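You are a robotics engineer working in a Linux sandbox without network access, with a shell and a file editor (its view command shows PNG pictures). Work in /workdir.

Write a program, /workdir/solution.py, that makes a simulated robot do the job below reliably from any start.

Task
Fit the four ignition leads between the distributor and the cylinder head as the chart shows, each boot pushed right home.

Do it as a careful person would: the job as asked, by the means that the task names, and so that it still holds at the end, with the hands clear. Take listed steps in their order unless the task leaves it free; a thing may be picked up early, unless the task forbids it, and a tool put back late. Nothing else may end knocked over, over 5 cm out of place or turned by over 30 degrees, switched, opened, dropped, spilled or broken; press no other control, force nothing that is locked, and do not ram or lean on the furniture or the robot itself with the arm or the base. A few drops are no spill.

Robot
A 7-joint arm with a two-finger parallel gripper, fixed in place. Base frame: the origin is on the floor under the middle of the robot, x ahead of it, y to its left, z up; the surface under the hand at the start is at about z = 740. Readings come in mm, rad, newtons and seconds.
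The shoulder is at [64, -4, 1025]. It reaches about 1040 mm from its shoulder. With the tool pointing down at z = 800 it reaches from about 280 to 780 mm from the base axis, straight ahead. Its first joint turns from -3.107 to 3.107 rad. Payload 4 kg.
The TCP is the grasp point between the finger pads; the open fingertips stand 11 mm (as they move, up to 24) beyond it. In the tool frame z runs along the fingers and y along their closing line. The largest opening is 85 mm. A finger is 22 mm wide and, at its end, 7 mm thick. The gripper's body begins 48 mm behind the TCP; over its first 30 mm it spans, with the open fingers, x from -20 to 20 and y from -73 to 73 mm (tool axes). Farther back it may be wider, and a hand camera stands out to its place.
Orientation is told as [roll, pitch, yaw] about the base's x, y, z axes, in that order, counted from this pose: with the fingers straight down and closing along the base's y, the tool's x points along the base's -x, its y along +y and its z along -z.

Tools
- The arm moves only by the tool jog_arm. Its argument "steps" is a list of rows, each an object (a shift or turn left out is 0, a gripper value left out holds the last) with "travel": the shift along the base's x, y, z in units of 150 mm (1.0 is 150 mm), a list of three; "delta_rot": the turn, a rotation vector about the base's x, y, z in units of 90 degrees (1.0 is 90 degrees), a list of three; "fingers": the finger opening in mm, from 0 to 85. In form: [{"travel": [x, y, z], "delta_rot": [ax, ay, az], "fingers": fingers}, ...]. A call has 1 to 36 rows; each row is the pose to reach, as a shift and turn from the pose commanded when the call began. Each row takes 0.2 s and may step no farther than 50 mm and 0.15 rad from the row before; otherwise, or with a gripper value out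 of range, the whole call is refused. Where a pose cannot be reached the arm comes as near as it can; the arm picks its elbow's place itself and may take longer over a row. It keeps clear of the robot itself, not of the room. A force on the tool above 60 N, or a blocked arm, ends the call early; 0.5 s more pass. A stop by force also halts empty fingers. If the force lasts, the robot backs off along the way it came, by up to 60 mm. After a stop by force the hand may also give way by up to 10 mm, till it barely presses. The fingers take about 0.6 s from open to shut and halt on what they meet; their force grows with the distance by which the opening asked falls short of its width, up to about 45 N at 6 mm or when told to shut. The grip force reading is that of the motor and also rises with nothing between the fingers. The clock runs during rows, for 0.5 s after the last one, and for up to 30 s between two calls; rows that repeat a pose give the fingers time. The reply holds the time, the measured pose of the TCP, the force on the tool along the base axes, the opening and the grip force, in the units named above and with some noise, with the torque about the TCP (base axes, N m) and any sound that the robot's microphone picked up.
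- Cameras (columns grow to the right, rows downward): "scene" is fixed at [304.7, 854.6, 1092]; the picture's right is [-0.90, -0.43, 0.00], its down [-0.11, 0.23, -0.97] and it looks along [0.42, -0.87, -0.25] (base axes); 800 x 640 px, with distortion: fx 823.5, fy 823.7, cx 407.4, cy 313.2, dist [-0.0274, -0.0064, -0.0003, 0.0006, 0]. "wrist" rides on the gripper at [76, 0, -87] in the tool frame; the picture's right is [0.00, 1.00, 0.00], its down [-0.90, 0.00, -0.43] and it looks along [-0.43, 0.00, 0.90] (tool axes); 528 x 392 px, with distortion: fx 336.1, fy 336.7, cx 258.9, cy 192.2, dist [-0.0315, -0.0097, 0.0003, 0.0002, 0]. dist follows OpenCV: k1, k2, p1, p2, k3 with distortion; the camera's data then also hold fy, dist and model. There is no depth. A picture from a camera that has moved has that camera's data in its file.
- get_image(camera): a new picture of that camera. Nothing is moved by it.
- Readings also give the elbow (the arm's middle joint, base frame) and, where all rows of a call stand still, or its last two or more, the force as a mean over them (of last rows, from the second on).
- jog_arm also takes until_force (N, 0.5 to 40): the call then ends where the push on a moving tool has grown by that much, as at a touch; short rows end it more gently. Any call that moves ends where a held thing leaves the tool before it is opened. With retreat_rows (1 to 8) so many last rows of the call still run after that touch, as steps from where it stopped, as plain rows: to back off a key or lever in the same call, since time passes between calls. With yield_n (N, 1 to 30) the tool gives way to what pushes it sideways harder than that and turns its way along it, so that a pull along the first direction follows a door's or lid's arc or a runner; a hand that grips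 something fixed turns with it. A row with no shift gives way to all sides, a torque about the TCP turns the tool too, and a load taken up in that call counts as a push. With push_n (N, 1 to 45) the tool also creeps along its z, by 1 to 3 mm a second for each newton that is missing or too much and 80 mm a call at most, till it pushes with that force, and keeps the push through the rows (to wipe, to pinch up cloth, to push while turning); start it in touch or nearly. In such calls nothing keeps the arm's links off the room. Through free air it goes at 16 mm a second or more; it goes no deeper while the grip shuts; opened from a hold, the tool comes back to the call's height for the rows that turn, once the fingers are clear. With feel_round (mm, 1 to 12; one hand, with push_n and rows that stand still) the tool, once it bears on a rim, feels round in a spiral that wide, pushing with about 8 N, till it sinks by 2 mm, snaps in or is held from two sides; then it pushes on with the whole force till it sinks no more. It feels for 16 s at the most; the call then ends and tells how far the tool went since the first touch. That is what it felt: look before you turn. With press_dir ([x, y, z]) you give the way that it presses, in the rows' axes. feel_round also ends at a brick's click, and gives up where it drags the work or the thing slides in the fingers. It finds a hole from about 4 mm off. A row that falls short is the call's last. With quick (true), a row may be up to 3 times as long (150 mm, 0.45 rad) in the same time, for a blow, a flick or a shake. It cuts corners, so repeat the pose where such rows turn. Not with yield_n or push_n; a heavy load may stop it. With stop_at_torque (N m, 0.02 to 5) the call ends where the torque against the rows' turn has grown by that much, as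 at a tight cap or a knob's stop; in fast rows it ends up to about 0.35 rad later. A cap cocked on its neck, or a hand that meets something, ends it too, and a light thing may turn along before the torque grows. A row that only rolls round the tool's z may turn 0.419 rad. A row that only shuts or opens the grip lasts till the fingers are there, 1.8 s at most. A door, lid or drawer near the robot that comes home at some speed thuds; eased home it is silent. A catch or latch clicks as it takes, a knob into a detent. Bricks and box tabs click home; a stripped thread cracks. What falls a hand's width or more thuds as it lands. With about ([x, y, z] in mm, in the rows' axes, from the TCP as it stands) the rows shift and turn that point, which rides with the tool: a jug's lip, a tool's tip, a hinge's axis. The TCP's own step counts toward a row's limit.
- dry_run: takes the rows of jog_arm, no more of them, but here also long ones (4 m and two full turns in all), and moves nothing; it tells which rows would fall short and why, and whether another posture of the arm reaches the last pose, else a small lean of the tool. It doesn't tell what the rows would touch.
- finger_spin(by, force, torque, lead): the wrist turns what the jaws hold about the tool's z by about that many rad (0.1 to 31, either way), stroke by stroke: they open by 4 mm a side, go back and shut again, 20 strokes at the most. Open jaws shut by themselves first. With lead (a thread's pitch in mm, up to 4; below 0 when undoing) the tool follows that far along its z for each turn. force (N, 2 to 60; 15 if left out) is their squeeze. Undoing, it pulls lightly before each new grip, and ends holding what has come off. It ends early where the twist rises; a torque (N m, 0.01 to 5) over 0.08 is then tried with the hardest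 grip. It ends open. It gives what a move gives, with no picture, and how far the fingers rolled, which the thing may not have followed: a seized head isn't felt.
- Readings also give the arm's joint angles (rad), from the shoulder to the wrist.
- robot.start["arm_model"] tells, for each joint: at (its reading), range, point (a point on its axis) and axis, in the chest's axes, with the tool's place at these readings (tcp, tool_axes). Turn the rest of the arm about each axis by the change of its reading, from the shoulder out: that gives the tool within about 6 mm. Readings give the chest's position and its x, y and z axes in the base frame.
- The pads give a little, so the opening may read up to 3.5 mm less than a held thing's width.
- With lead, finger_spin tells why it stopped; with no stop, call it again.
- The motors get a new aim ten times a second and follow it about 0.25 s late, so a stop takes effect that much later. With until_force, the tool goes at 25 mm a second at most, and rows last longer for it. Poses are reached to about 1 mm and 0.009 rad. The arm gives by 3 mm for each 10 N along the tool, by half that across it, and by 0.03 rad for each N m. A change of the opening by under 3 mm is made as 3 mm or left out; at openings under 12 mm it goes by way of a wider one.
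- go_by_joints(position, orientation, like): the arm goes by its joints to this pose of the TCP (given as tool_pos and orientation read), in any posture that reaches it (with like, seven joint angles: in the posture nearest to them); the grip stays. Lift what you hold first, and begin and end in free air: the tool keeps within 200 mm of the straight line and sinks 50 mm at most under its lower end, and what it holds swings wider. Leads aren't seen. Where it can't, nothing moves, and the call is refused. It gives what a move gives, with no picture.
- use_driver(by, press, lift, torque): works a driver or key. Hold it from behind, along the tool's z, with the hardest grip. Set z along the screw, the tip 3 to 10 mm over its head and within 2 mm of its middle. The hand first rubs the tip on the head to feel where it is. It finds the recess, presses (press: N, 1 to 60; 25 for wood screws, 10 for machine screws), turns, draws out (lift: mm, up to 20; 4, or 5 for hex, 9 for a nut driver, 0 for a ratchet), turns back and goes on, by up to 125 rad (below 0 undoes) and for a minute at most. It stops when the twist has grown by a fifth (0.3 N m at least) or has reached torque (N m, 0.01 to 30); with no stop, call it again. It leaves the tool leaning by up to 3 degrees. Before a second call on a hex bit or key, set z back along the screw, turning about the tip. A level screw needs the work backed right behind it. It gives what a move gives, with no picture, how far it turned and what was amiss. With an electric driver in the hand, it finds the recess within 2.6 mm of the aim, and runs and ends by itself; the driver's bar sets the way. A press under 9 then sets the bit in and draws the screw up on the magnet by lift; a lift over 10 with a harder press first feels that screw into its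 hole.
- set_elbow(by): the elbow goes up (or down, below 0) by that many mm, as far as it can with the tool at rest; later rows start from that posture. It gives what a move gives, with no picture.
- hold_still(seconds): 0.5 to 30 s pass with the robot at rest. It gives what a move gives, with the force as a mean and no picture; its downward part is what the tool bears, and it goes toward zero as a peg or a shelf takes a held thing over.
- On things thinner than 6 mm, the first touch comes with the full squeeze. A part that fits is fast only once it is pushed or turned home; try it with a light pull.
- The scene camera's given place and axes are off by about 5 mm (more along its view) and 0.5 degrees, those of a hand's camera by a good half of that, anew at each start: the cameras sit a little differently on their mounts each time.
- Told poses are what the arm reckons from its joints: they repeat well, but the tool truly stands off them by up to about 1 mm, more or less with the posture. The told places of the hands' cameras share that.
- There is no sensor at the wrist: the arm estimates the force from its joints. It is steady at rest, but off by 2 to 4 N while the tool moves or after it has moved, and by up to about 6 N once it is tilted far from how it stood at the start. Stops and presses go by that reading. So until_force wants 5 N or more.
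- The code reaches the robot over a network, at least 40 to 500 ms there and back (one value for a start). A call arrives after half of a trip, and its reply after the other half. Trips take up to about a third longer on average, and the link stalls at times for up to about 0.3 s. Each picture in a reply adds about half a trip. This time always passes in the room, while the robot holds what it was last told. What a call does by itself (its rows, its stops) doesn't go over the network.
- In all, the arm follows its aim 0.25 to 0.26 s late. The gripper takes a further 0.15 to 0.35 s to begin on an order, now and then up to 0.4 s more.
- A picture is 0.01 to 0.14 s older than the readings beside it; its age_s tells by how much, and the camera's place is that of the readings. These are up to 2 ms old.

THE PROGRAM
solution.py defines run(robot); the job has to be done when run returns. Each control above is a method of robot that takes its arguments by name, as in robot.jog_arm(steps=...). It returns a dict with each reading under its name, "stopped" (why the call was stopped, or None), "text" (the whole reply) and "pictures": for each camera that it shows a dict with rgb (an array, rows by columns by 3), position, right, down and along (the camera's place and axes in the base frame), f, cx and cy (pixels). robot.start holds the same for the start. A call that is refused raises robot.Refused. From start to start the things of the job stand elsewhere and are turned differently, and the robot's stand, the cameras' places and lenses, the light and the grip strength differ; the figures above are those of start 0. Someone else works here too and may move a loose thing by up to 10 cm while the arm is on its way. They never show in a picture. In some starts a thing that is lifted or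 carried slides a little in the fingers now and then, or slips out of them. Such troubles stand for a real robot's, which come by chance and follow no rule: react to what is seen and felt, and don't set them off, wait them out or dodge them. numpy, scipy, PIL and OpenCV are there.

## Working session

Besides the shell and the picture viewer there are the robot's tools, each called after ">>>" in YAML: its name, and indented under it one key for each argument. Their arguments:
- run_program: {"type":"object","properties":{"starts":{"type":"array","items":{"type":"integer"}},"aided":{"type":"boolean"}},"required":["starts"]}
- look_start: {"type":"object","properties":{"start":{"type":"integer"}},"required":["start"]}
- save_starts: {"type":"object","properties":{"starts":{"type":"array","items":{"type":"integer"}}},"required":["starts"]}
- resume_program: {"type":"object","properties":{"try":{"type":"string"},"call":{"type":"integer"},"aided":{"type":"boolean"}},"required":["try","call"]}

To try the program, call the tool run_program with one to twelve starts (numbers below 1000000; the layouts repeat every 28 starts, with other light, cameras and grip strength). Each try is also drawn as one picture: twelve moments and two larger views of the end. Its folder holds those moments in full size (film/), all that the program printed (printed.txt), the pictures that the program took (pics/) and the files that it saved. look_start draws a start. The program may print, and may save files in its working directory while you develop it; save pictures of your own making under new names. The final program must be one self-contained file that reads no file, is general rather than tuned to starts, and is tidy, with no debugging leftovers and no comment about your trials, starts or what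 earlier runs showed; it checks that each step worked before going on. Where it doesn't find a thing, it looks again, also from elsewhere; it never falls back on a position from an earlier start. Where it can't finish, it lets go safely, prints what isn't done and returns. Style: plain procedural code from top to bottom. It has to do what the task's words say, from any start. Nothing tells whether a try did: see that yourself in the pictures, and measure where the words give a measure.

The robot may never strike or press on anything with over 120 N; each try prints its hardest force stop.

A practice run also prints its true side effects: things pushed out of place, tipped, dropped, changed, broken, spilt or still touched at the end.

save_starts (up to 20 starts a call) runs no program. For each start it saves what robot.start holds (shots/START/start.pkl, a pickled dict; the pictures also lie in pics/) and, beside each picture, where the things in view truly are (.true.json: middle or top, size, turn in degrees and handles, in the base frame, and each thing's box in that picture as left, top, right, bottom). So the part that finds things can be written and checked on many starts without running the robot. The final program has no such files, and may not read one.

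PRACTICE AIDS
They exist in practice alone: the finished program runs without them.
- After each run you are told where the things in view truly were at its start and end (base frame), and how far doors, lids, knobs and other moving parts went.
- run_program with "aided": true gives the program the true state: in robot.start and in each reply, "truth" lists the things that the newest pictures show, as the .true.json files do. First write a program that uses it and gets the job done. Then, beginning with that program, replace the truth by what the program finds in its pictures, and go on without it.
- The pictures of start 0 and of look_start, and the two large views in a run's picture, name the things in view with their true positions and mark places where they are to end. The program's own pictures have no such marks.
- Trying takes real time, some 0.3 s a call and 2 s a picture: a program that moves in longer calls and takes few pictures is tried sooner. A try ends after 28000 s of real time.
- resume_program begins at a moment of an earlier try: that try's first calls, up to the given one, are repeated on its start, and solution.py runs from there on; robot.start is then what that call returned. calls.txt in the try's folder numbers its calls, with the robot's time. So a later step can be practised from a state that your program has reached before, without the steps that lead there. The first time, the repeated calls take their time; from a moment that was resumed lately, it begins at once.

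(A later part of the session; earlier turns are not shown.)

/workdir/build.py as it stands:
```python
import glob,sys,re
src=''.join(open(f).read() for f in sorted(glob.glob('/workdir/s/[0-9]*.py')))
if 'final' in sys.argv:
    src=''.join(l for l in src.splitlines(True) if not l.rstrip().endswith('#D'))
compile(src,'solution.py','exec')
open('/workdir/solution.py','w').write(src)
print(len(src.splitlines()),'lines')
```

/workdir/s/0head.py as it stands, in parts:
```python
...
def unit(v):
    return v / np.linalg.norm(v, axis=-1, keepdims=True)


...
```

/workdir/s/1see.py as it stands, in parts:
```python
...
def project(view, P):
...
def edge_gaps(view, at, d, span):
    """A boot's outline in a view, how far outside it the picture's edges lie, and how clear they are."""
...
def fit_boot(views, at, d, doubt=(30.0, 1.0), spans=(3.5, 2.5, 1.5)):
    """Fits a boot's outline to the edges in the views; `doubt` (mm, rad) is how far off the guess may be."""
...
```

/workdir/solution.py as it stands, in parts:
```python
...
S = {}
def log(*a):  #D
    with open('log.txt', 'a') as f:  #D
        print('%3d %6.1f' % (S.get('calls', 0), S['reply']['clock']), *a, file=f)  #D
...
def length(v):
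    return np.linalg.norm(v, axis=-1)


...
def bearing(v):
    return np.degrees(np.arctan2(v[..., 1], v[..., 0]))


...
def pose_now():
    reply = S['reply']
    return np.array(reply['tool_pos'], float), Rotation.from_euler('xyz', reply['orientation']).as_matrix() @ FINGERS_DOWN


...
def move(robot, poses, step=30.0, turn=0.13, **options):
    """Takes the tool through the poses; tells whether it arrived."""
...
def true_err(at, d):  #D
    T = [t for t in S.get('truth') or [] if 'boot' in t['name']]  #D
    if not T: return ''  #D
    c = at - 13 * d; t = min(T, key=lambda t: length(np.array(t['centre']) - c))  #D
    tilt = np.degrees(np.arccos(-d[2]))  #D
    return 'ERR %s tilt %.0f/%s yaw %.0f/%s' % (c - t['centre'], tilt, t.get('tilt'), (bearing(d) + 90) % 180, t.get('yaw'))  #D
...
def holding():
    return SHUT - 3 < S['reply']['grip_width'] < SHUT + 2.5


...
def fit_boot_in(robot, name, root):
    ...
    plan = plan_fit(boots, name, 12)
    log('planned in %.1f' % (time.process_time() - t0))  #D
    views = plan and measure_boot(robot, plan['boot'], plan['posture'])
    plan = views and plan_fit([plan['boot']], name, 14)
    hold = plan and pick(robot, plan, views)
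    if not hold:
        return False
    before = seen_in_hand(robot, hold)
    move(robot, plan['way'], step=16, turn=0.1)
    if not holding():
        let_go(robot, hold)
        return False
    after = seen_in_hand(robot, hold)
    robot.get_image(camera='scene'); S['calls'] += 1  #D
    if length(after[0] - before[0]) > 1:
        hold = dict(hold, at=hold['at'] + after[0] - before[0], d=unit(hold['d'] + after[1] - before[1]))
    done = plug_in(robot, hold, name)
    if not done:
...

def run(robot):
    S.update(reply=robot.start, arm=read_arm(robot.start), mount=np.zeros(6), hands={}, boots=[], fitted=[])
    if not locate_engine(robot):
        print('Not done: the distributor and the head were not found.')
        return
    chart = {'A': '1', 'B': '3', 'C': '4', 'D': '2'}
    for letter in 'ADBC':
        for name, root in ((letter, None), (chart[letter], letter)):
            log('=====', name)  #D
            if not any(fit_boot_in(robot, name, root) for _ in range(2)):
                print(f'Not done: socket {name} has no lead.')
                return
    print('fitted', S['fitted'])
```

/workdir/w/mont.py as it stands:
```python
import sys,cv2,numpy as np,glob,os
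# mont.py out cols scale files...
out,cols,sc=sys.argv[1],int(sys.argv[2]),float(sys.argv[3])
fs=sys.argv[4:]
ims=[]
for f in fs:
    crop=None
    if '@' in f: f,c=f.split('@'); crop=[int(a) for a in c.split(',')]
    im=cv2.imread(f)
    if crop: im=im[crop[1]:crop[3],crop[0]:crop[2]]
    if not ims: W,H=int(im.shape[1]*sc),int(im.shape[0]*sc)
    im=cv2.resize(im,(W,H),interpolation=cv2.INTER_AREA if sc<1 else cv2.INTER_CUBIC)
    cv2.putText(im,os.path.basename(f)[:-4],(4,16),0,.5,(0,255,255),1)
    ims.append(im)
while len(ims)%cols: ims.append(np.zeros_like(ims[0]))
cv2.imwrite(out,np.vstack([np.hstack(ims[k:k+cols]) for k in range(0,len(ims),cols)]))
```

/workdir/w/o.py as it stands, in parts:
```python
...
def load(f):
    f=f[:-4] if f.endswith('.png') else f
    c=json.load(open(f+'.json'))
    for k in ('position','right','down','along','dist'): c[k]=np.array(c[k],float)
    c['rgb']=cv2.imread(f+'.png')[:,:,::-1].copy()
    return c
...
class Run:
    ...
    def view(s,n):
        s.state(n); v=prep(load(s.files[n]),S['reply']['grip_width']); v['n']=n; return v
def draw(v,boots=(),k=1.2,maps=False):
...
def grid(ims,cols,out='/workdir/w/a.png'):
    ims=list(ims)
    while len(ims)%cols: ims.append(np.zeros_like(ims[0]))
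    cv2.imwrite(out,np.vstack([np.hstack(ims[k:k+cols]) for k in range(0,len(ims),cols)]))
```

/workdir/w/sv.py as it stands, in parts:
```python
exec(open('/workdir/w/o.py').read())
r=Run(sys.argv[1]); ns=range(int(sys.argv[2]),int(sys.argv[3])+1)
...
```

View /workdir/w/a.png

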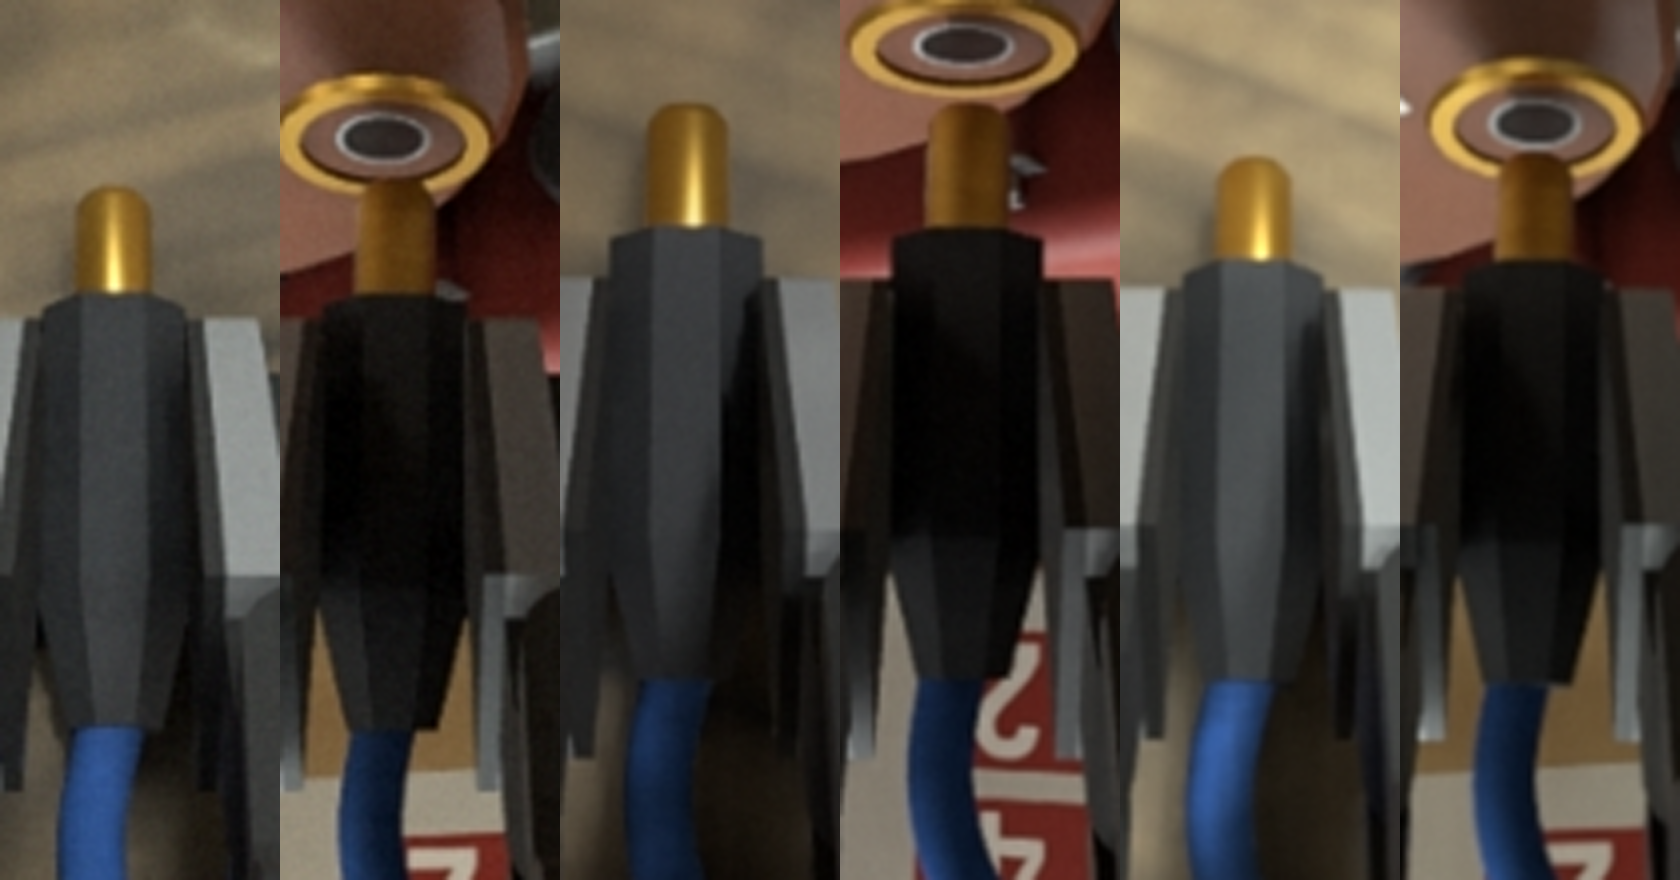

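```bash
cd /workdir && python3 build.py && python3 - <<'E'
s=open('solution.py').read()
s=s.replace('''    move(robot, plan['way'], step=16, turn=0.1)
    if not holding():''','''    for w in [pose_now()] + plan['way'][:5] + [plan['way'][4]] * 2 + plan['way'][5:]:
        move(robot, [w] * 3, step=16, turn=0.1)
        T = robot.get_image(camera='scene')['truth']
        p, R = pose_now(); at, d = p + R @ hold['at'], R @ hold['d']
        S['truth'] = T
        k = min(range(len(T)), key=lambda i: length(np.array(T[i]['centre']) - at + 13 * d))
        while k > 0 and 'boot' in T[k]['name']: k -= 1
        log('WAY', at - S['origin'], 'lean %.0f' % bearing(R @ hold['out']), true_err(at, d), [(int(bearing(np.array(t['centre']) - at)), int(length((t['centre'] - at)[:2])), int(t['centre'][2] - 740), t.get('tilt')) for t in T[k:k + 3]])
    raise SystemError
    if not holding():''')
s=s.replace("def run(robot):","def run(robot):\n    try: run2(robot)\n    except SystemError: pass\ndef run2(robot):")
s=s.replace("for letter in 'ADBC':","for letter in ('A' if abs(S['origin'][0] - 545) < 10 or S['origin'][1] > 100 else 'B'):")
open('solution.py','w').write(s)
E
```

```text
1202 lines
```

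>>> run_program:
  starts: [0,2,15,18]
  aided: true

```text
start 0: the program ran to its end; ended at 149 s after 72 calls; force stops 0; side effects: ig lead1 is still touched; picture: runs/009_start0/film.png
truly, at the start (base frame, mm): ignition lead middle [672.0, 276.0, 744.0]; ignition lead boot middle [544.0, 239.0, 747.0], turned 96.0 degrees; ignition lead boot middle [807.0, 265.0, 747.0], turned 96.0 degrees; ignition lead middle [631.0, 374.0, 744.0]; ignition lead boot middle [518.0, 302.0, 747.0], turned 112.0 degrees; ignition lead boot middle [762.0, 402.0, 747.0], turned 112.0 degrees; ignition lead middle [616.0, -157.0, 746.0]; ignition lead boot middle [548.0, -33.0, 747.0], turned 48.0 degrees; ignition lead boot middle [705.0, -267.0, 753.0], turned 40.0 degrees; ignition lead middle [650.0, -266.0, 744.0]; ignition lead boot middle [524.0, -219.0, 747.0], turned 80.0 degrees; ignition lead boot middle [784.0, -263.0, 747.0], turned 81.0 degrees
truly, at the end (base frame, mm): ignition lead middle [672.0, 276.0, 744.0]; ignition lead boot middle [544.0, 239.0, 747.0], turned 96.0 degrees; ignition lead boot middle [807.0, 265.0, 747.0], turned 96.0 degrees; ignition lead middle [653.0, -58.0, 846.0]; ignition lead boot middle [692.0, -157.0, 766.0], turned 86.0 degrees; ignition lead boot middle [623.0, 31.0, 829.0], turned -172.0 degrees; ignition lead middle [616.0, -157.0, 746.0]; ignition lead boot middle [548.0, -33.0, 747.0], turned 48.0 degrees; ignition lead boot middle [705.0, -267.0, 753.0], turned 40.0 degrees; ignition lead middle [650.0, -266.0, 744.0]; ignition lead boot middle [524.0, -219.0, 747.0], turned 80.0 degrees; ignition lead boot middle [784.0, -263.0, 747.0], turned 81.0 degrees

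start 2: the program ran to its end; ended at 135 s after 62 calls; force stops 0; side effects: ig lead3 is still touched; picture: runs/009_start2/film.png
truly, at the start (base frame, mm): ignition lead middle [647.0, 172.0, 747.0]; ignition lead boot middle [513.0, 170.0, 748.0], turned 72.0 degrees; ignition lead boot middle [775.0, 127.0, 747.0], turned 80.0 degrees; ignition lead middle [637.0, 185.0, 744.0]; ignition lead boot middle [523.0, 116.0, 747.0], turned 111.0 degrees; ignition lead boot middle [770.0, 210.0, 747.0], turned 111.0 degrees; ignition lead middle [650.0, -214.0, 744.0]; ignition lead boot middle [510.0, -217.0, 747.0], turned 102.0 degrees; ignition lead boot middle [768.0, -160.0, 747.0], turned 103.0 degrees; ignition lead middle [647.0, -338.0, 744.0]; ignition lead boot middle [513.0, -357.0, 747.0], turned 108.0 degrees; ignition lead boot middle [764.0, -273.0, 747.0], turned 108.0 degrees
truly, at the end (base frame, mm): ignition lead middle [647.0, 172.0, 747.0]; ignition lead boot middle [513.0, 170.0, 748.0], turned 72.0 degrees; ignition lead boot middle [775.0, 127.0, 747.0], turned 80.0 degrees; ignition lead middle [637.0, 185.0, 744.0]; ignition lead boot middle [523.0, 116.0, 747.0], turned 111.0 degrees; ignition lead boot middle [770.0, 210.0, 747.0], turned 111.0 degrees; ignition lead middle [650.0, -214.0, 744.0]; ignition lead boot middle [510.0, -217.0, 747.0], turned 102.0 degrees; ignition lead boot middle [768.0, -160.0, 747.0], turned 103.0 degrees; ignition lead middle [649.0, 40.0, 842.0]; ignition lead boot middle [745.0, 106.0, 765.0], turned -59.0 degrees; ignition lead boot middle [574.0, -13.0, 831.0], turned 172.0 degrees

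start 15: the program ran to its end; ended at 144 s after 64 calls; force stops 0; side effects: ig lead3 is still touched; picture: runs/009_start15/film.png
truly, at the start (base frame, mm): ignition lead middle [714.0, 238.0, 753.0]; ignition lead boot middle [579.0, 273.0, 747.0], turned 65.0 degrees; ignition lead boot middle [819.0, 162.0, 747.0], turned 64.0 degrees; ignition lead middle [686.0, 282.0, 744.0]; ignition lead boot middle [570.0, 216.0, 747.0], turned 109.0 degrees; ignition lead boot middle [819.0, 303.0, 747.0], turned 109.0 degrees; ignition lead middle [695.0, -40.0, 749.0]; ignition lead boot middle [557.0, -41.0, 748.0], turned 101.0 degrees; ignition lead boot middle [816.0, 11.0, 748.0], turned 99.0 degrees; ignition lead middle [645.0, -216.0, 744.0]; ignition lead boot middle [524.0, -158.0, 747.0], turned 75.0 degrees; ignition lead boot middle [779.0, -227.0, 747.0], turned 75.0 degrees
truly, at the end (base frame, mm): ignition lead middle [714.0, 238.0, 753.0]; ignition lead boot middle [579.0, 273.0, 747.0], turned 66.0 degrees; ignition lead boot middle [819.0, 162.0, 747.0], turned 64.0 degrees; ignition lead middle [686.0, 282.0, 744.0]; ignition lead boot middle [570.0, 216.0, 747.0], turned 109.0 degrees; ignition lead boot middle [819.0, 304.0, 747.0], turned 110.0 degrees; ignition lead middle [695.0, -40.0, 749.0]; ignition lead boot middle [557.0, -41.0, 748.0], turned 101.0 degrees; ignition lead boot middle [816.0, 11.0, 748.0], turned 99.0 degrees; ignition lead middle [692.0, 207.0, 845.0]; ignition lead boot middle [766.0, 287.0, 766.0], turned -55.0 degrees; ignition lead boot middle [624.0, 139.0, 831.0], turned -173.0 degrees

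start 18: the program ran to its end; ended at 118 s after 62 calls; force stops 0; side effects: ig lead3 is still touched; picture: runs/009_start18/film.png
truly, at the start (base frame, mm): ignition lead middle [609.0, 50.0, 753.0]; ignition lead boot middle [471.0, 74.0, 747.0], turned 72.0 degrees; ignition lead boot middle [713.0, -22.0, 747.0], turned 62.0 degrees; ignition lead middle [533.0, 220.0, 744.0]; ignition lead boot middle [410.0, 167.0, 747.0], turned 103.0 degrees; ignition lead boot middle [667.0, 227.0, 747.0], turned 103.0 degrees; ignition lead middle [585.0, -320.0, 744.0]; ignition lead boot middle [451.0, -311.0, 747.0], turned 97.0 degrees; ignition lead boot middle [713.0, -281.0, 747.0], turned 97.0 degrees; ignition lead middle [577.0, -398.0, 744.0]; ignition lead boot middle [444.0, -422.0, 747.0], turned 111.0 degrees; ignition lead boot middle [691.0, -329.0, 747.0], turned 111.0 degrees
truly, at the end (base frame, mm): ignition lead middle [609.0, 50.0, 753.0]; ignition lead boot middle [471.0, 74.0, 747.0], turned 72.0 degrees; ignition lead boot middle [713.0, -22.0, 747.0], turned 62.0 degrees; ignition lead middle [533.0, 220.0, 744.0]; ignition lead boot middle [410.0, 167.0, 747.0], turned 103.0 degrees; ignition lead boot middle [667.0, 227.0, 747.0], turned 103.0 degrees; ignition lead middle [585.0, -320.0, 744.0]; ignition lead boot middle [451.0, -311.0, 747.0], turned 97.0 degrees; ignition lead boot middle [713.0, -281.0, 747.0], turned 97.0 degrees; ignition lead middle [596.0, -174.0, 841.0]; ignition lead boot middle [522.0, -119.0, 830.0], turned 53.0 degrees; ignition lead boot middle [691.0, -241.0, 765.0], turned -81.0 degrees
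```

```bash
cd /workdir && for s in 0 2 15 18; do echo == $s; grep "plan [AB]" runs/009_start$s/log.txt | tail -1 | cut -c1-190; grep -E "WAY|shut" runs/009_start$s/log.txt | cut -c1-200; done; python3 w/mont.py w/a.png 4 0.56 $(ls runs/009_start15/pics/*_scene.png | tail -11)
```

```text
== 0
 39   95.3 plan B 300 31 ('kind (45, False, 6.3) w 28 grip 0.40 static 0.72 carry 0.00 strain 0.54 about 142 swing -95 lean 165', array([773.97, 406.56, 747.35]), array([ 0.34,  0.97, -0.44,
 49  117.3 shut 14.7 44.4 [-0.27 -0.24  0.48] [1.5 0.9 0.1]
 51  119.0 WAY [179.1  346.94   7.13] lean 36 ERR [-0.97  0.25  0.59] tilt 88/90 yaw 113/112.0 [(-167, 146, 4, None), (-157, 276, 7, 90), (-153, 12, 7, 90)]
 52  120.9 WAY [179.95 347.23  36.82] lean 19 ERR [-1.17 -0.34  0.43] tilt 87/91 yaw 113/116.0 [(-166, 145, 17, None), (-157, 277, 8, 89), (-156, 11, 37, 91)]
 53  123.1 WAY [157.09 342.07  95.77] lean 21 ERR [-0.98 -0.61  0.36] tilt 87/91 yaw 113/116.0 [(-167, 137, 57, None), (-157, 256, 11, 74), (-157, 11, 96, 91)]
 54  128.5 WAY [-47.95 235.   299.35] lean 23 ERR [-0.37 -0.03  0.75] tilt 44/48 yaw 113/56.0 [(-173, 108, 272, None), (-169, 168, 151, 12), (-156, 8, 308, 48)]
 55  135.0 WAY [  22.88 -103.22  298.7 ] lean 165 ERR [ 1.34 -0.1   0.17] tilt 43/51 yaw 75/-162.0 [(-31, 109, 270, None), (-28, 172, 150, 13), (-17, 7, 308, 51)]
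 56  138.1 WAY [  22.44 -102.37  239.56] lean 165 ERR [0.13 0.15 0.56] tilt 1/8 yaw 66/-172.0 [(-64, 83, 245, None), (-61, 160, 134, 9), (-164, 0, 252, 8)]
 57  139.7 WAY [  22.54 -102.77  240.36] lean 165 ERR [ 0.23 -0.25  0.36] tilt 1/8 yaw 66/-172.0 [(-63, 80, 244, None), (-60, 155, 131, 9), (141, 0, 253, 8)]
 58  141.4 WAY [  22.84 -103.67  238.86] lean 165 ERR [ 0.53 -0.15  0.86] tilt 1/8 yaw 66/-172.0 [(-63, 79, 241, None), (-61, 153, 128, 8), (162, 0, 251, 8)]
 59  144.0 WAY [  22.3  -102.23  150.49] lean 165 ERR [0.04 0.26 0.49] tilt 1/8 yaw 75/-173.0 [(-64, 79, 152, None), (-61, 155, 39, 9), (-126, 0, 163, 8)]
 60  146.7 WAY [ 28.99 -28.61 100.52] lean 165 ERR [ 0.62 -0.19  0.52] tilt 1/7 yaw 96/-172.0 [(-71, 90, 116, None), (-70, 194, 26, 26), (169, 0, 113, 7)]
 61  148.7 WAY [ 28.35 -28.06  77.09] lean 165 ERR [0.08 0.42 1.09] tilt 1/8 yaw 75/-172.0 [(-71, 94, 106, None), (-118, 0, 89, 8), (-92, 188, 6, None)]
== 2
 32   87.2 plan A 324 8 ('kind (35, False, 6.3) w 28 grip 0.40 static 0.64 carry 0.00 strain 0.26 about 131 swing 65 lean 150', array([ 775.62, -269.01,  746.56]), array([-1.02,  1.1 , -0.64
 39  102.7 shut 14.8 45.2 [-0.07  0.18  0.19] [ 1.6 -1.4  2.4]
 41  104.5 WAY [ 230.82 -228.57    6.05] lean 25 ERR [-0.45 -0.01 -0.29] tilt 87/90 yaw 108/108.0 [(-151, 146, 4, None), (-161, 277, 7, 90), (-160, 12, 7, 90)]
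 42  106.5 WAY [ 230.67 -228.94   35.85] lean 17 ERR [ 0.41 -0.37 -0.4 ] tilt 87/90 yaw 108/107.0 [(-152, 145, 18, None), (-161, 276, 8, 89), (-163, 13, 37, 90)]
 43  109.0 WAY [ 211.69 -239.59   95.  ] lean 13 ERR [ 0.46 -0.11 -1.18] tilt 86/89 yaw 109/107.0 [(-151, 138, 60, None), (-162, 259, 13, 69), (-162, 13, 97, 89)]
 44  114.2 WAY [  28.83 -200.48  299.63] lean 19 ERR [-0.06 -0.13  0.38] tilt 34/38 yaw 109/46.0 [(-140, 104, 284, None), (-143, 171, 164, 14), (-162, 7, 310, 38)]
 45  120.3 WAY [ 60.6   95.74 298.94] lean 150 ERR [ 1.01 -0.27 -0.34] tilt 34/38 yaw 60/177.0 [(-14, 104, 284, None), (-19, 170, 165, 13), (-32, 6, 310, 38)]
 46  123.3 WAY [ 60.22  95.33 240.15] lean 150 ERR [1.16 0.13 0.15] tilt 1/3 yaw 44/172.0 [(27, 77, 243, None), (25, 152, 126, 7), (-179, 1, 253, 3)]
 47  125.1 WAY [ 60.46  95.85 239.16] lean 150 ERR [ 0.36 -0.41  0.16] tilt 1/3 yaw 68/172.0 [(26, 76, 240, None), (22, 150, 123, 7), (137, 0, 252, 3)]
 48  126.8 WAY [ 60.46  95.95 240.16] lean 150 ERR [ 0.36 -0.31  0.16] tilt 1/3 yaw 68/172.0 [(25, 76, 241, None), (23, 149, 123, 7), (143, 0, 253, 3)]
 49  129.7 WAY [ 60.46  95.45 149.76] lean 150 ERR [ 0.36 -0.81 -0.24] tilt 1/3 yaw 68/172.0 [(26, 74, 148, None), (23, 144, 29, 6), (120, 1, 163, 3)]
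 50  132.5 WAY [ 28.46  27.05 100.76] lean 150 ERR [ 0.36 -0.21 -0.24] tilt 1/3 yaw 68/172.0 [(36, 88, 116, None), (36, 195, 26, 26), (151, 0, 114, 3)]
 51  134.4 WAY [29.61 27.12 78.  ] lean 150 ERR [ 0.49 -0.13 -0.  ] tilt 1/3 yaw 67/172.0 [(35, 91, 102, None), (34, 207, 25, 32), (163, 0, 91, 3)]
== 15
 34   92.0 plan A 300 23 ('kind (45, False, 6.3) w 28 grip 0.40 static 0.70 carry 0.00 strain 0.55 about -179 swing 75 lean 165', array([ 790.93, -230.06,  748.02]), array([-0.89,  1.16, -1.
 41  106.0 shut 14.8 45.1 [0.24 0.23 0.46] [ 1.3 -0.6  1.7]
 43  108.2 WAY [ 196.16 -340.1     7.53] lean -5 ERR [-0.39  0.74  1.07] tilt 88/90 yaw 74/74.0 [(174, 145, 4, None), (164, 276, 7, 90), (167, 12, 7, 90)]
 44  110.6 WAY [ 195.92 -340.44   37.32] lean -21 ERR [-0.63  0.4   0.77] tilt 88/90 yaw 74/76.0 [(174, 145, 16, None), (164, 276, 8, 89), (165, 12, 37, 90)]
 45  113.4 WAY [ 174.26 -338.54   96.42] lean -16 ERR [-0.27  0.38  0.87] tilt 88/90 yaw 74/75.0 [(174, 137, 58, None), (163, 258, 12, 73), (165, 12, 96, 90)]
 46  118.8 WAY [   3.11 -294.41  300.61] lean -16 ERR [0.46 0.38 1.04] tilt 43/46 yaw 74/15.0 [(-177, 111, 276, None), (178, 177, 155, 15), (167, 9, 309, 46)]
 47  127.1 WAY [ -8.61  79.52 299.18] lean 165 ERR [-0.05  0.55  0.65] tilt 43/51 yaw 75/-162.0 [(2, 109, 269, None), (0, 170, 145, 13), (-18, 9, 308, 51)]
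 48  130.6 WAY [ 49.02  99.14 239.77] lean 165 ERR [-0.31 -0.45 -0.24] tilt 1/6 yaw 75/-172.0 [(34, 82, 243, None), (30, 158, 128, 8), (87, 0, 253, 6)]
 49  132.8 WAY [ 48.71 100.24 239.33] lean 164 ERR [-0.59  0.66  0.32] tilt 1/6 yaw 71/-173.0 [(36, 79, 239, None), (34, 152, 122, 7), (-59, 0, 252, 6)]
 50  134.9 WAY [ 48.48 100.37 240.33] lean 165 ERR [-0.78 -0.32  0.33] tilt 1/7 yaw 97/-172.0 [(35, 79, 239, None), (33, 150, 121, 7), (27, 0, 253, 7)]
 51  138.1 WAY [ 47.73  99.77 149.95] lean 165 ERR [-0.52  0.2  -0.05] tilt 1/7 yaw 65/-172.0 [(38, 79, 149, None), (36, 153, 32, 8), (-18, 0, 163, 7)]
 52  141.2 WAY [ 29.53  27.47 101.85] lean 165 ERR [-0.72 -0.1  -0.15] tilt 1/10 yaw 65/-172.0 [(44, 92, 115, None), (46, 201, 26, 31), (20, 0, 115, 10)]
 53  143.6 WAY [28.3  28.36 77.37] lean 165 ERR [-1.03 -0.23  0.36] tilt 1/9 yaw 75/-173.0 [(44, 96, 105, None), (46, 205, 26, 26), (22, 0, 90, 9)]
== 18
 32   82.3 plan B 128 2 ('kind (45, False, 6.3) w 28 grip 0.40 static 0.44 carry 0.00 strain 0.32 about 10 swing -65 lean 210', array([ 431.92, -426.23,  747.52]), array([-0.33,  1.28,  0.68
 39   94.1 shut 14.8 42.8 [ 0.41 -0.09 -0.13] [-0.3  1.2  1.9]
 41   95.4 WAY [ -62.55 -336.2     7.19] lean -172 ERR [ 0.15 -0.16  0.66] tilt 88/90 yaw 110/111.0 [(10, 147, 4, None), (21, 12, 7, 90), (20, 276, 7, 90)]
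 42   96.9 WAY [ -63.05 -335.67   37.14] lean -153 ERR [-0.3   0.24  0.59] tilt 88/90 yaw 110/110.0 [(11, 146, 17, None), (18, 13, 37, 90), (20, 277, 8, 89)]
 43   98.8 WAY [ -41.83 -331.5    97.39] lean -154 ERR [-0.11 -0.48 -0.14] tilt 88/90 yaw 110/111.0 [(10, 138, 59, None), (22, 13, 98, 90), (21, 258, 13, 69)]
 44  102.7 WAY [ -20.08 -296.74  299.4 ] lean -160 ERR [-0.12 -0.16 -0.19] tilt 44/46 yaw 110/52.0 [(3, 103, 269, None), (20, 9, 309, 46), (8, 153, 142, 11)]
 45  106.7 WAY [ 60.12 -96.06 299.04] lean -150 ERR [-0.5  -0.06  0.39] tilt 44/46 yaw 120/62.0 [(11, 109, 274, None), (28, 9, 308, 46), (13, 172, 152, 15)]
 46  109.4 WAY [ 59.26 -95.64 239.79] lean -150 ERR [-0.39 -0.09 -0.21] tilt 1/2 yaw 81/53.0 [(-34, 78, 244, None), (29, 0, 253, 2), (-34, 153, 129, 7)]
 47  110.7 WAY [ 60.28 -96.2  239.52] lean -150 ERR [-0.2   0.29  0.52] tilt 0/2 yaw 175/53.0 [(-30, 77, 242, None), (-58, 0, 252, 2), (-28, 152, 126, 7)]
 48  112.0 WAY [ 58.98 -95.5  239.62] lean -150 ERR [-0.5  -0.01 -0.38] tilt 0/2 yaw 175/53.0 [(-27, 77, 241, None), (-2, 0, 253, 2), (-25, 150, 124, 6)]
 49  114.3 WAY [ 60.08 -95.94 149.05] lean -150 ERR [-0.49  0.52  0.05] tilt 0/2 yaw 125/53.0 [(-28, 76, 150, None), (-55, 0, 162, 2), (-25, 152, 34, 7)]
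 50  116.6 WAY [ 27.93 -27.69 101.52] lean -150 ERR [-0.56 -0.17  0.52] tilt 0/3 yaw 120/53.0 [(-36, 88, 117, None), (16, 0, 114, 3), (-36, 194, 26, 25)]
 51  118.1 WAY [ 27.75 -28.6   76.47] lean -150 ERR [ 0.15 -0.12  0.47] tilt 1/2 yaw 111/53.0 [(-36, 91, 101, None), (164, 0, 89, 2), (-35, 208, 25, 31)]
```

View /workdir/w/a.png

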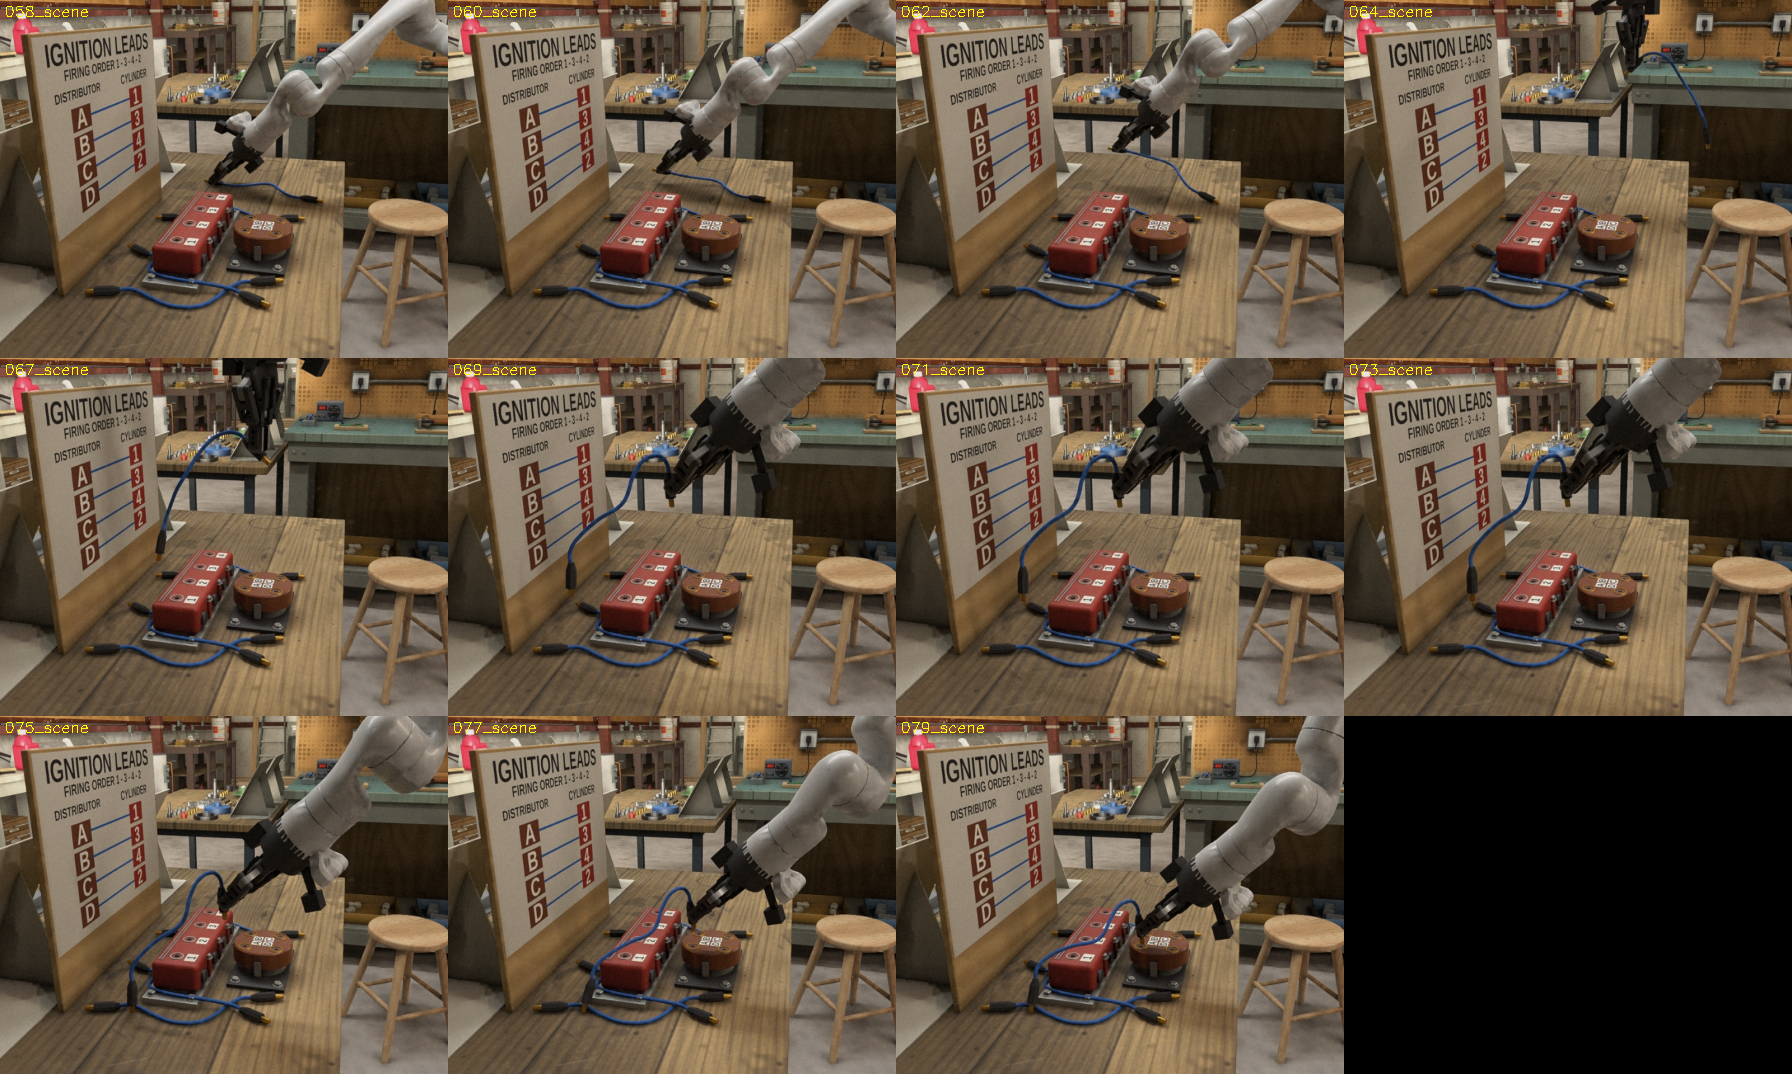

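```bash
cd /workdir && cat > w/t.py <<'E'
exec(open('/workdir/w/o.py').read())
import re
ims=[]
for run in ('009_start0','009_start2','009_start15','009_start18'):
    r=Run(run); L=open(r.dir+'/log.txt').read()
    m=re.search(r'measure \[(\d+), (\d+)\].*\] [\d.]+ \[(.*?)\] \[(.*?)\]',L); n=int(m[1]); at=np.array(m[3].split(),float); d=unit(np.array(m[4].split(),float))
    views=[r.view(k) for k in (n,n+1,n+2)]
    at,d=fit_boot(views,at,d); print(run,at,d)
    at[2]=747.4; d=unit(d*[1,1,0])
    for v in views:
        P,N,kind,gap,clear=edge_gaps(v,at,d,2.0)
        print(unit(v['position']-at)); print(gap[:15],'\n',gap[15:30],'\n',gap[30:])
        c=project(v,at-13*d).astype(int); k=4
        im=draw(v,[{'at':at,'d':d}],k); ims.append(im[(c[1]-56)*k:(c[1]+56)*k,(c[0]-56)*k:(c[0]+56)*k])
grid([ims[j*3+i] for i in range(3) for j in range(4)],4)
E
python3 w/t.py
```

```text
009_start0 [773.82 406.83 747.11] [ 0.92  0.39 -0.04]
[-0.07 -0.82  0.57]
[-0.28  0.12  0.34  0.04  0.04 -0.13 -0.07  0.24  0.07 -0.03 -0.08 -0.31 -0.34 -0.41 -0.64] 
 [-0.32 -0.41 -0.48 -0.77 -0.54 -0.32 -0.17 -0.27 -0.09 -0.42 -0.36 -0.27  0.7   0.54  0.33] 
 [-0.87 -1.1  -1.02 -0.8  -0.9  -0.99 -0.94 -0.89  0.04  0.2   0.28  0.42]
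[-0.44  0.17  0.88]
[-0.46 -0.65 -0.67 -0.79 -0.71 -0.87 -0.73 -0.67 -0.42 -0.55 -0.77 -1.16  0.93  0.86  0.04] 
 [0.49 0.51 0.3  0.25 0.57 0.76 0.7  0.47 0.32 0.41 0.57 0.71 0.07 0.03 0.09] 
 [-0.73 -0.63 -0.75 -0.82 -0.38 -0.85 -0.96 -1.    0.43  0.36  0.43  0.49]
[-0.24 -0.1   0.96]
[-0.22 -0.12 -0.13 -0.12 -0.21 -0.13  0.05  0.03  0.23 -0.01 -0.1  -0.15  0.73  0.42  0.04] 
 [-0.73 -0.79 -0.77 -0.79 -0.37 -0.5  -0.38 -0.27 -0.29 -0.22 -0.    0.06 -0.09 -0.15 -0.17] 
 [-0.36 -0.48 -0.5  -0.39 -0.4  -0.68 -0.65 -0.69  0.37  0.39  0.29  0.38]
009_start2 [ 775.87 -268.93  745.99] [ 0.95  0.32 -0.05]
[-0.39  0.51  0.76]
[-1.61 -1.85 -1.97 -2.   -2.   -2.   -2.   -2.   -2.   -2.   -2.   -2.    1.09  1.06  0.45] 
 [-0.72 -0.57 -0.58 -0.72 -0.4  -0.5  -0.48 -0.5  -0.47 -0.57 -0.53 -0.48  0.44  0.26  0.23] 
 [-1.18 -1.29 -1.43 -1.44 -0.54 -0.74 -0.77 -0.21  0.05  0.21  0.28  0.22]
[-0.08 -0.44  0.89]
[ 0.39  0.05 -0.06 -0.17  0.07  0.14 -0.01  0.06  0.01 -0.2  -0.29 -0.36 -0.46 -0.48 -0.46] 
 [0.42 0.27 0.25 0.3  0.59 0.92 0.96 0.67 0.02 0.39 0.51 0.45 0.55 0.56 0.47] 
 [-1.03 -1.19 -1.15 -1.06 -0.61 -0.69 -0.64 -0.23 -0.09  0.05  0.08  0.19]
[-0.36 -0.13  0.92]
[ 0.08  0.04 -0.09 -0.05  0.21  0.08  0.22  0.15 -0.02 -0.04  0.    0.03 -0.15 -0.27 -0.37] 
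 [-0.03  0.05  0.3   0.3   0.62  1.12  1.13  0.55  0.69  0.66  0.46  0.21  0.01  0.    0.03] 
 [-0.5  -0.57 -0.75 -0.54 -0.67 -0.48 -0.44 -0.29  0.07  0.19  0.2   0.19]
009_start15 [ 790.98 -229.73  747.42] [ 0.96 -0.27 -0.05]
[-0.39 -0.54  0.75]
[-0.44 -0.38 -0.24 -0.48 -0.32 -0.25 -0.12  0.08  0.56  0.21 -0.04 -0.18  0.5   0.37  0.27] 
 [-1.74 -1.63 -1.63 -1.25 -0.4  -0.45 -0.33 -0.58  0.23  0.04 -1.83  1.8   0.46  0.44 -0.08] 
 [-0.74 -0.76 -0.68 -0.45 -1.14 -1.2  -0.9  -0.2   0.71  0.72  0.55  0.33]
[-0.07  0.43  0.9 ]
[-0.77 -1.01 -1.11 -1.4  -1.32 -1.2  -1.37 -1.12 -1.27 -1.25 -1.39 -1.28  0.83  0.77  0.53] 
 [-0.14 -0.14 -0.2  -0.3   0.06  0.19  0.22  0.45  0.13 -0.07  0.26  0.54 -0.1  -0.22 -0.28] 
 [-0.72 -0.85 -0.73 -0.74 -1.02 -1.28 -1.14 -0.58  0.53  0.59  0.59  0.44]
[-0.24  0.06  0.97]
[0.19 0.07 0.09 0.1  0.38 0.37 0.41 0.22 0.57 0.69 1.45 0.55 0.23 0.23 0.24] 
 [-0.29 -0.14 -0.17 -0.26  0.17  0.01 -0.04 -0.22 -0.25  0.16  0.05  1.04 -0.34 -0.41 -0.41] 
 [-0.15 -0.32 -0.43 -0.24 -0.79 -0.78 -0.73 -0.35  0.63  0.58  0.5   0.41]
009_start18 [ 431.77 -426.12  747.16] [-0.94 -0.35 -0.04]
[0.08 0.65 0.75]
[-0.41 -0.2  -0.25 -0.34 -0.27 -0.14 -0.19 -0.32 -0.23 -0.14 -0.29 -0.28  0.23  0.25  0.36] 
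 [-1.58 -1.73 -1.77 -1.82 -1.64 -1.83 -1.26 -1.73 -1.6  -1.88 -1.87 -1.54  0.61  0.57  0.11] 
 [-0.7  -0.88 -0.92 -0.62 -0.81 -1.08 -1.12 -1.    0.56  0.64  0.59  0.52]
[ 0.28 -0.32  0.9 ]
[-0.55 -0.68 -0.77 -0.92 -0.78 -0.61 -0.63 -0.65 -0.33 -0.38 -0.35 -0.49  0.5   0.55  0.49] 
 [-0.46 -0.67 -0.41 -0.49 -0.37 -0.23  0.01 -0.18 -0.33 -0.46 -0.24 -0.46 -0.09 -0.05 -0.12] 
 [-0.77 -0.8  -0.91 -0.92 -0.22 -0.71 -0.88 -0.92  0.69  0.51  0.6   0.77]
[0.25 0.09 0.96]
[-0.43 -0.26 -0.33 -0.37  0.02  0.09 -0.04 -0.2  -0.08 -0.03 -0.33 -0.5   0.    0.01 -0.  ] 
 [-0.18 -0.15 -0.2  -0.05  0.02 -0.12  0.1   0.11 -0.22 -0.25 -0.2  -0.08  0.28  0.19  0.04] 
 [-0.3  -0.48 -0.53 -0.4  -0.69 -0.7  -0.77 -0.74  0.55  0.51  0.66  0.68]
```

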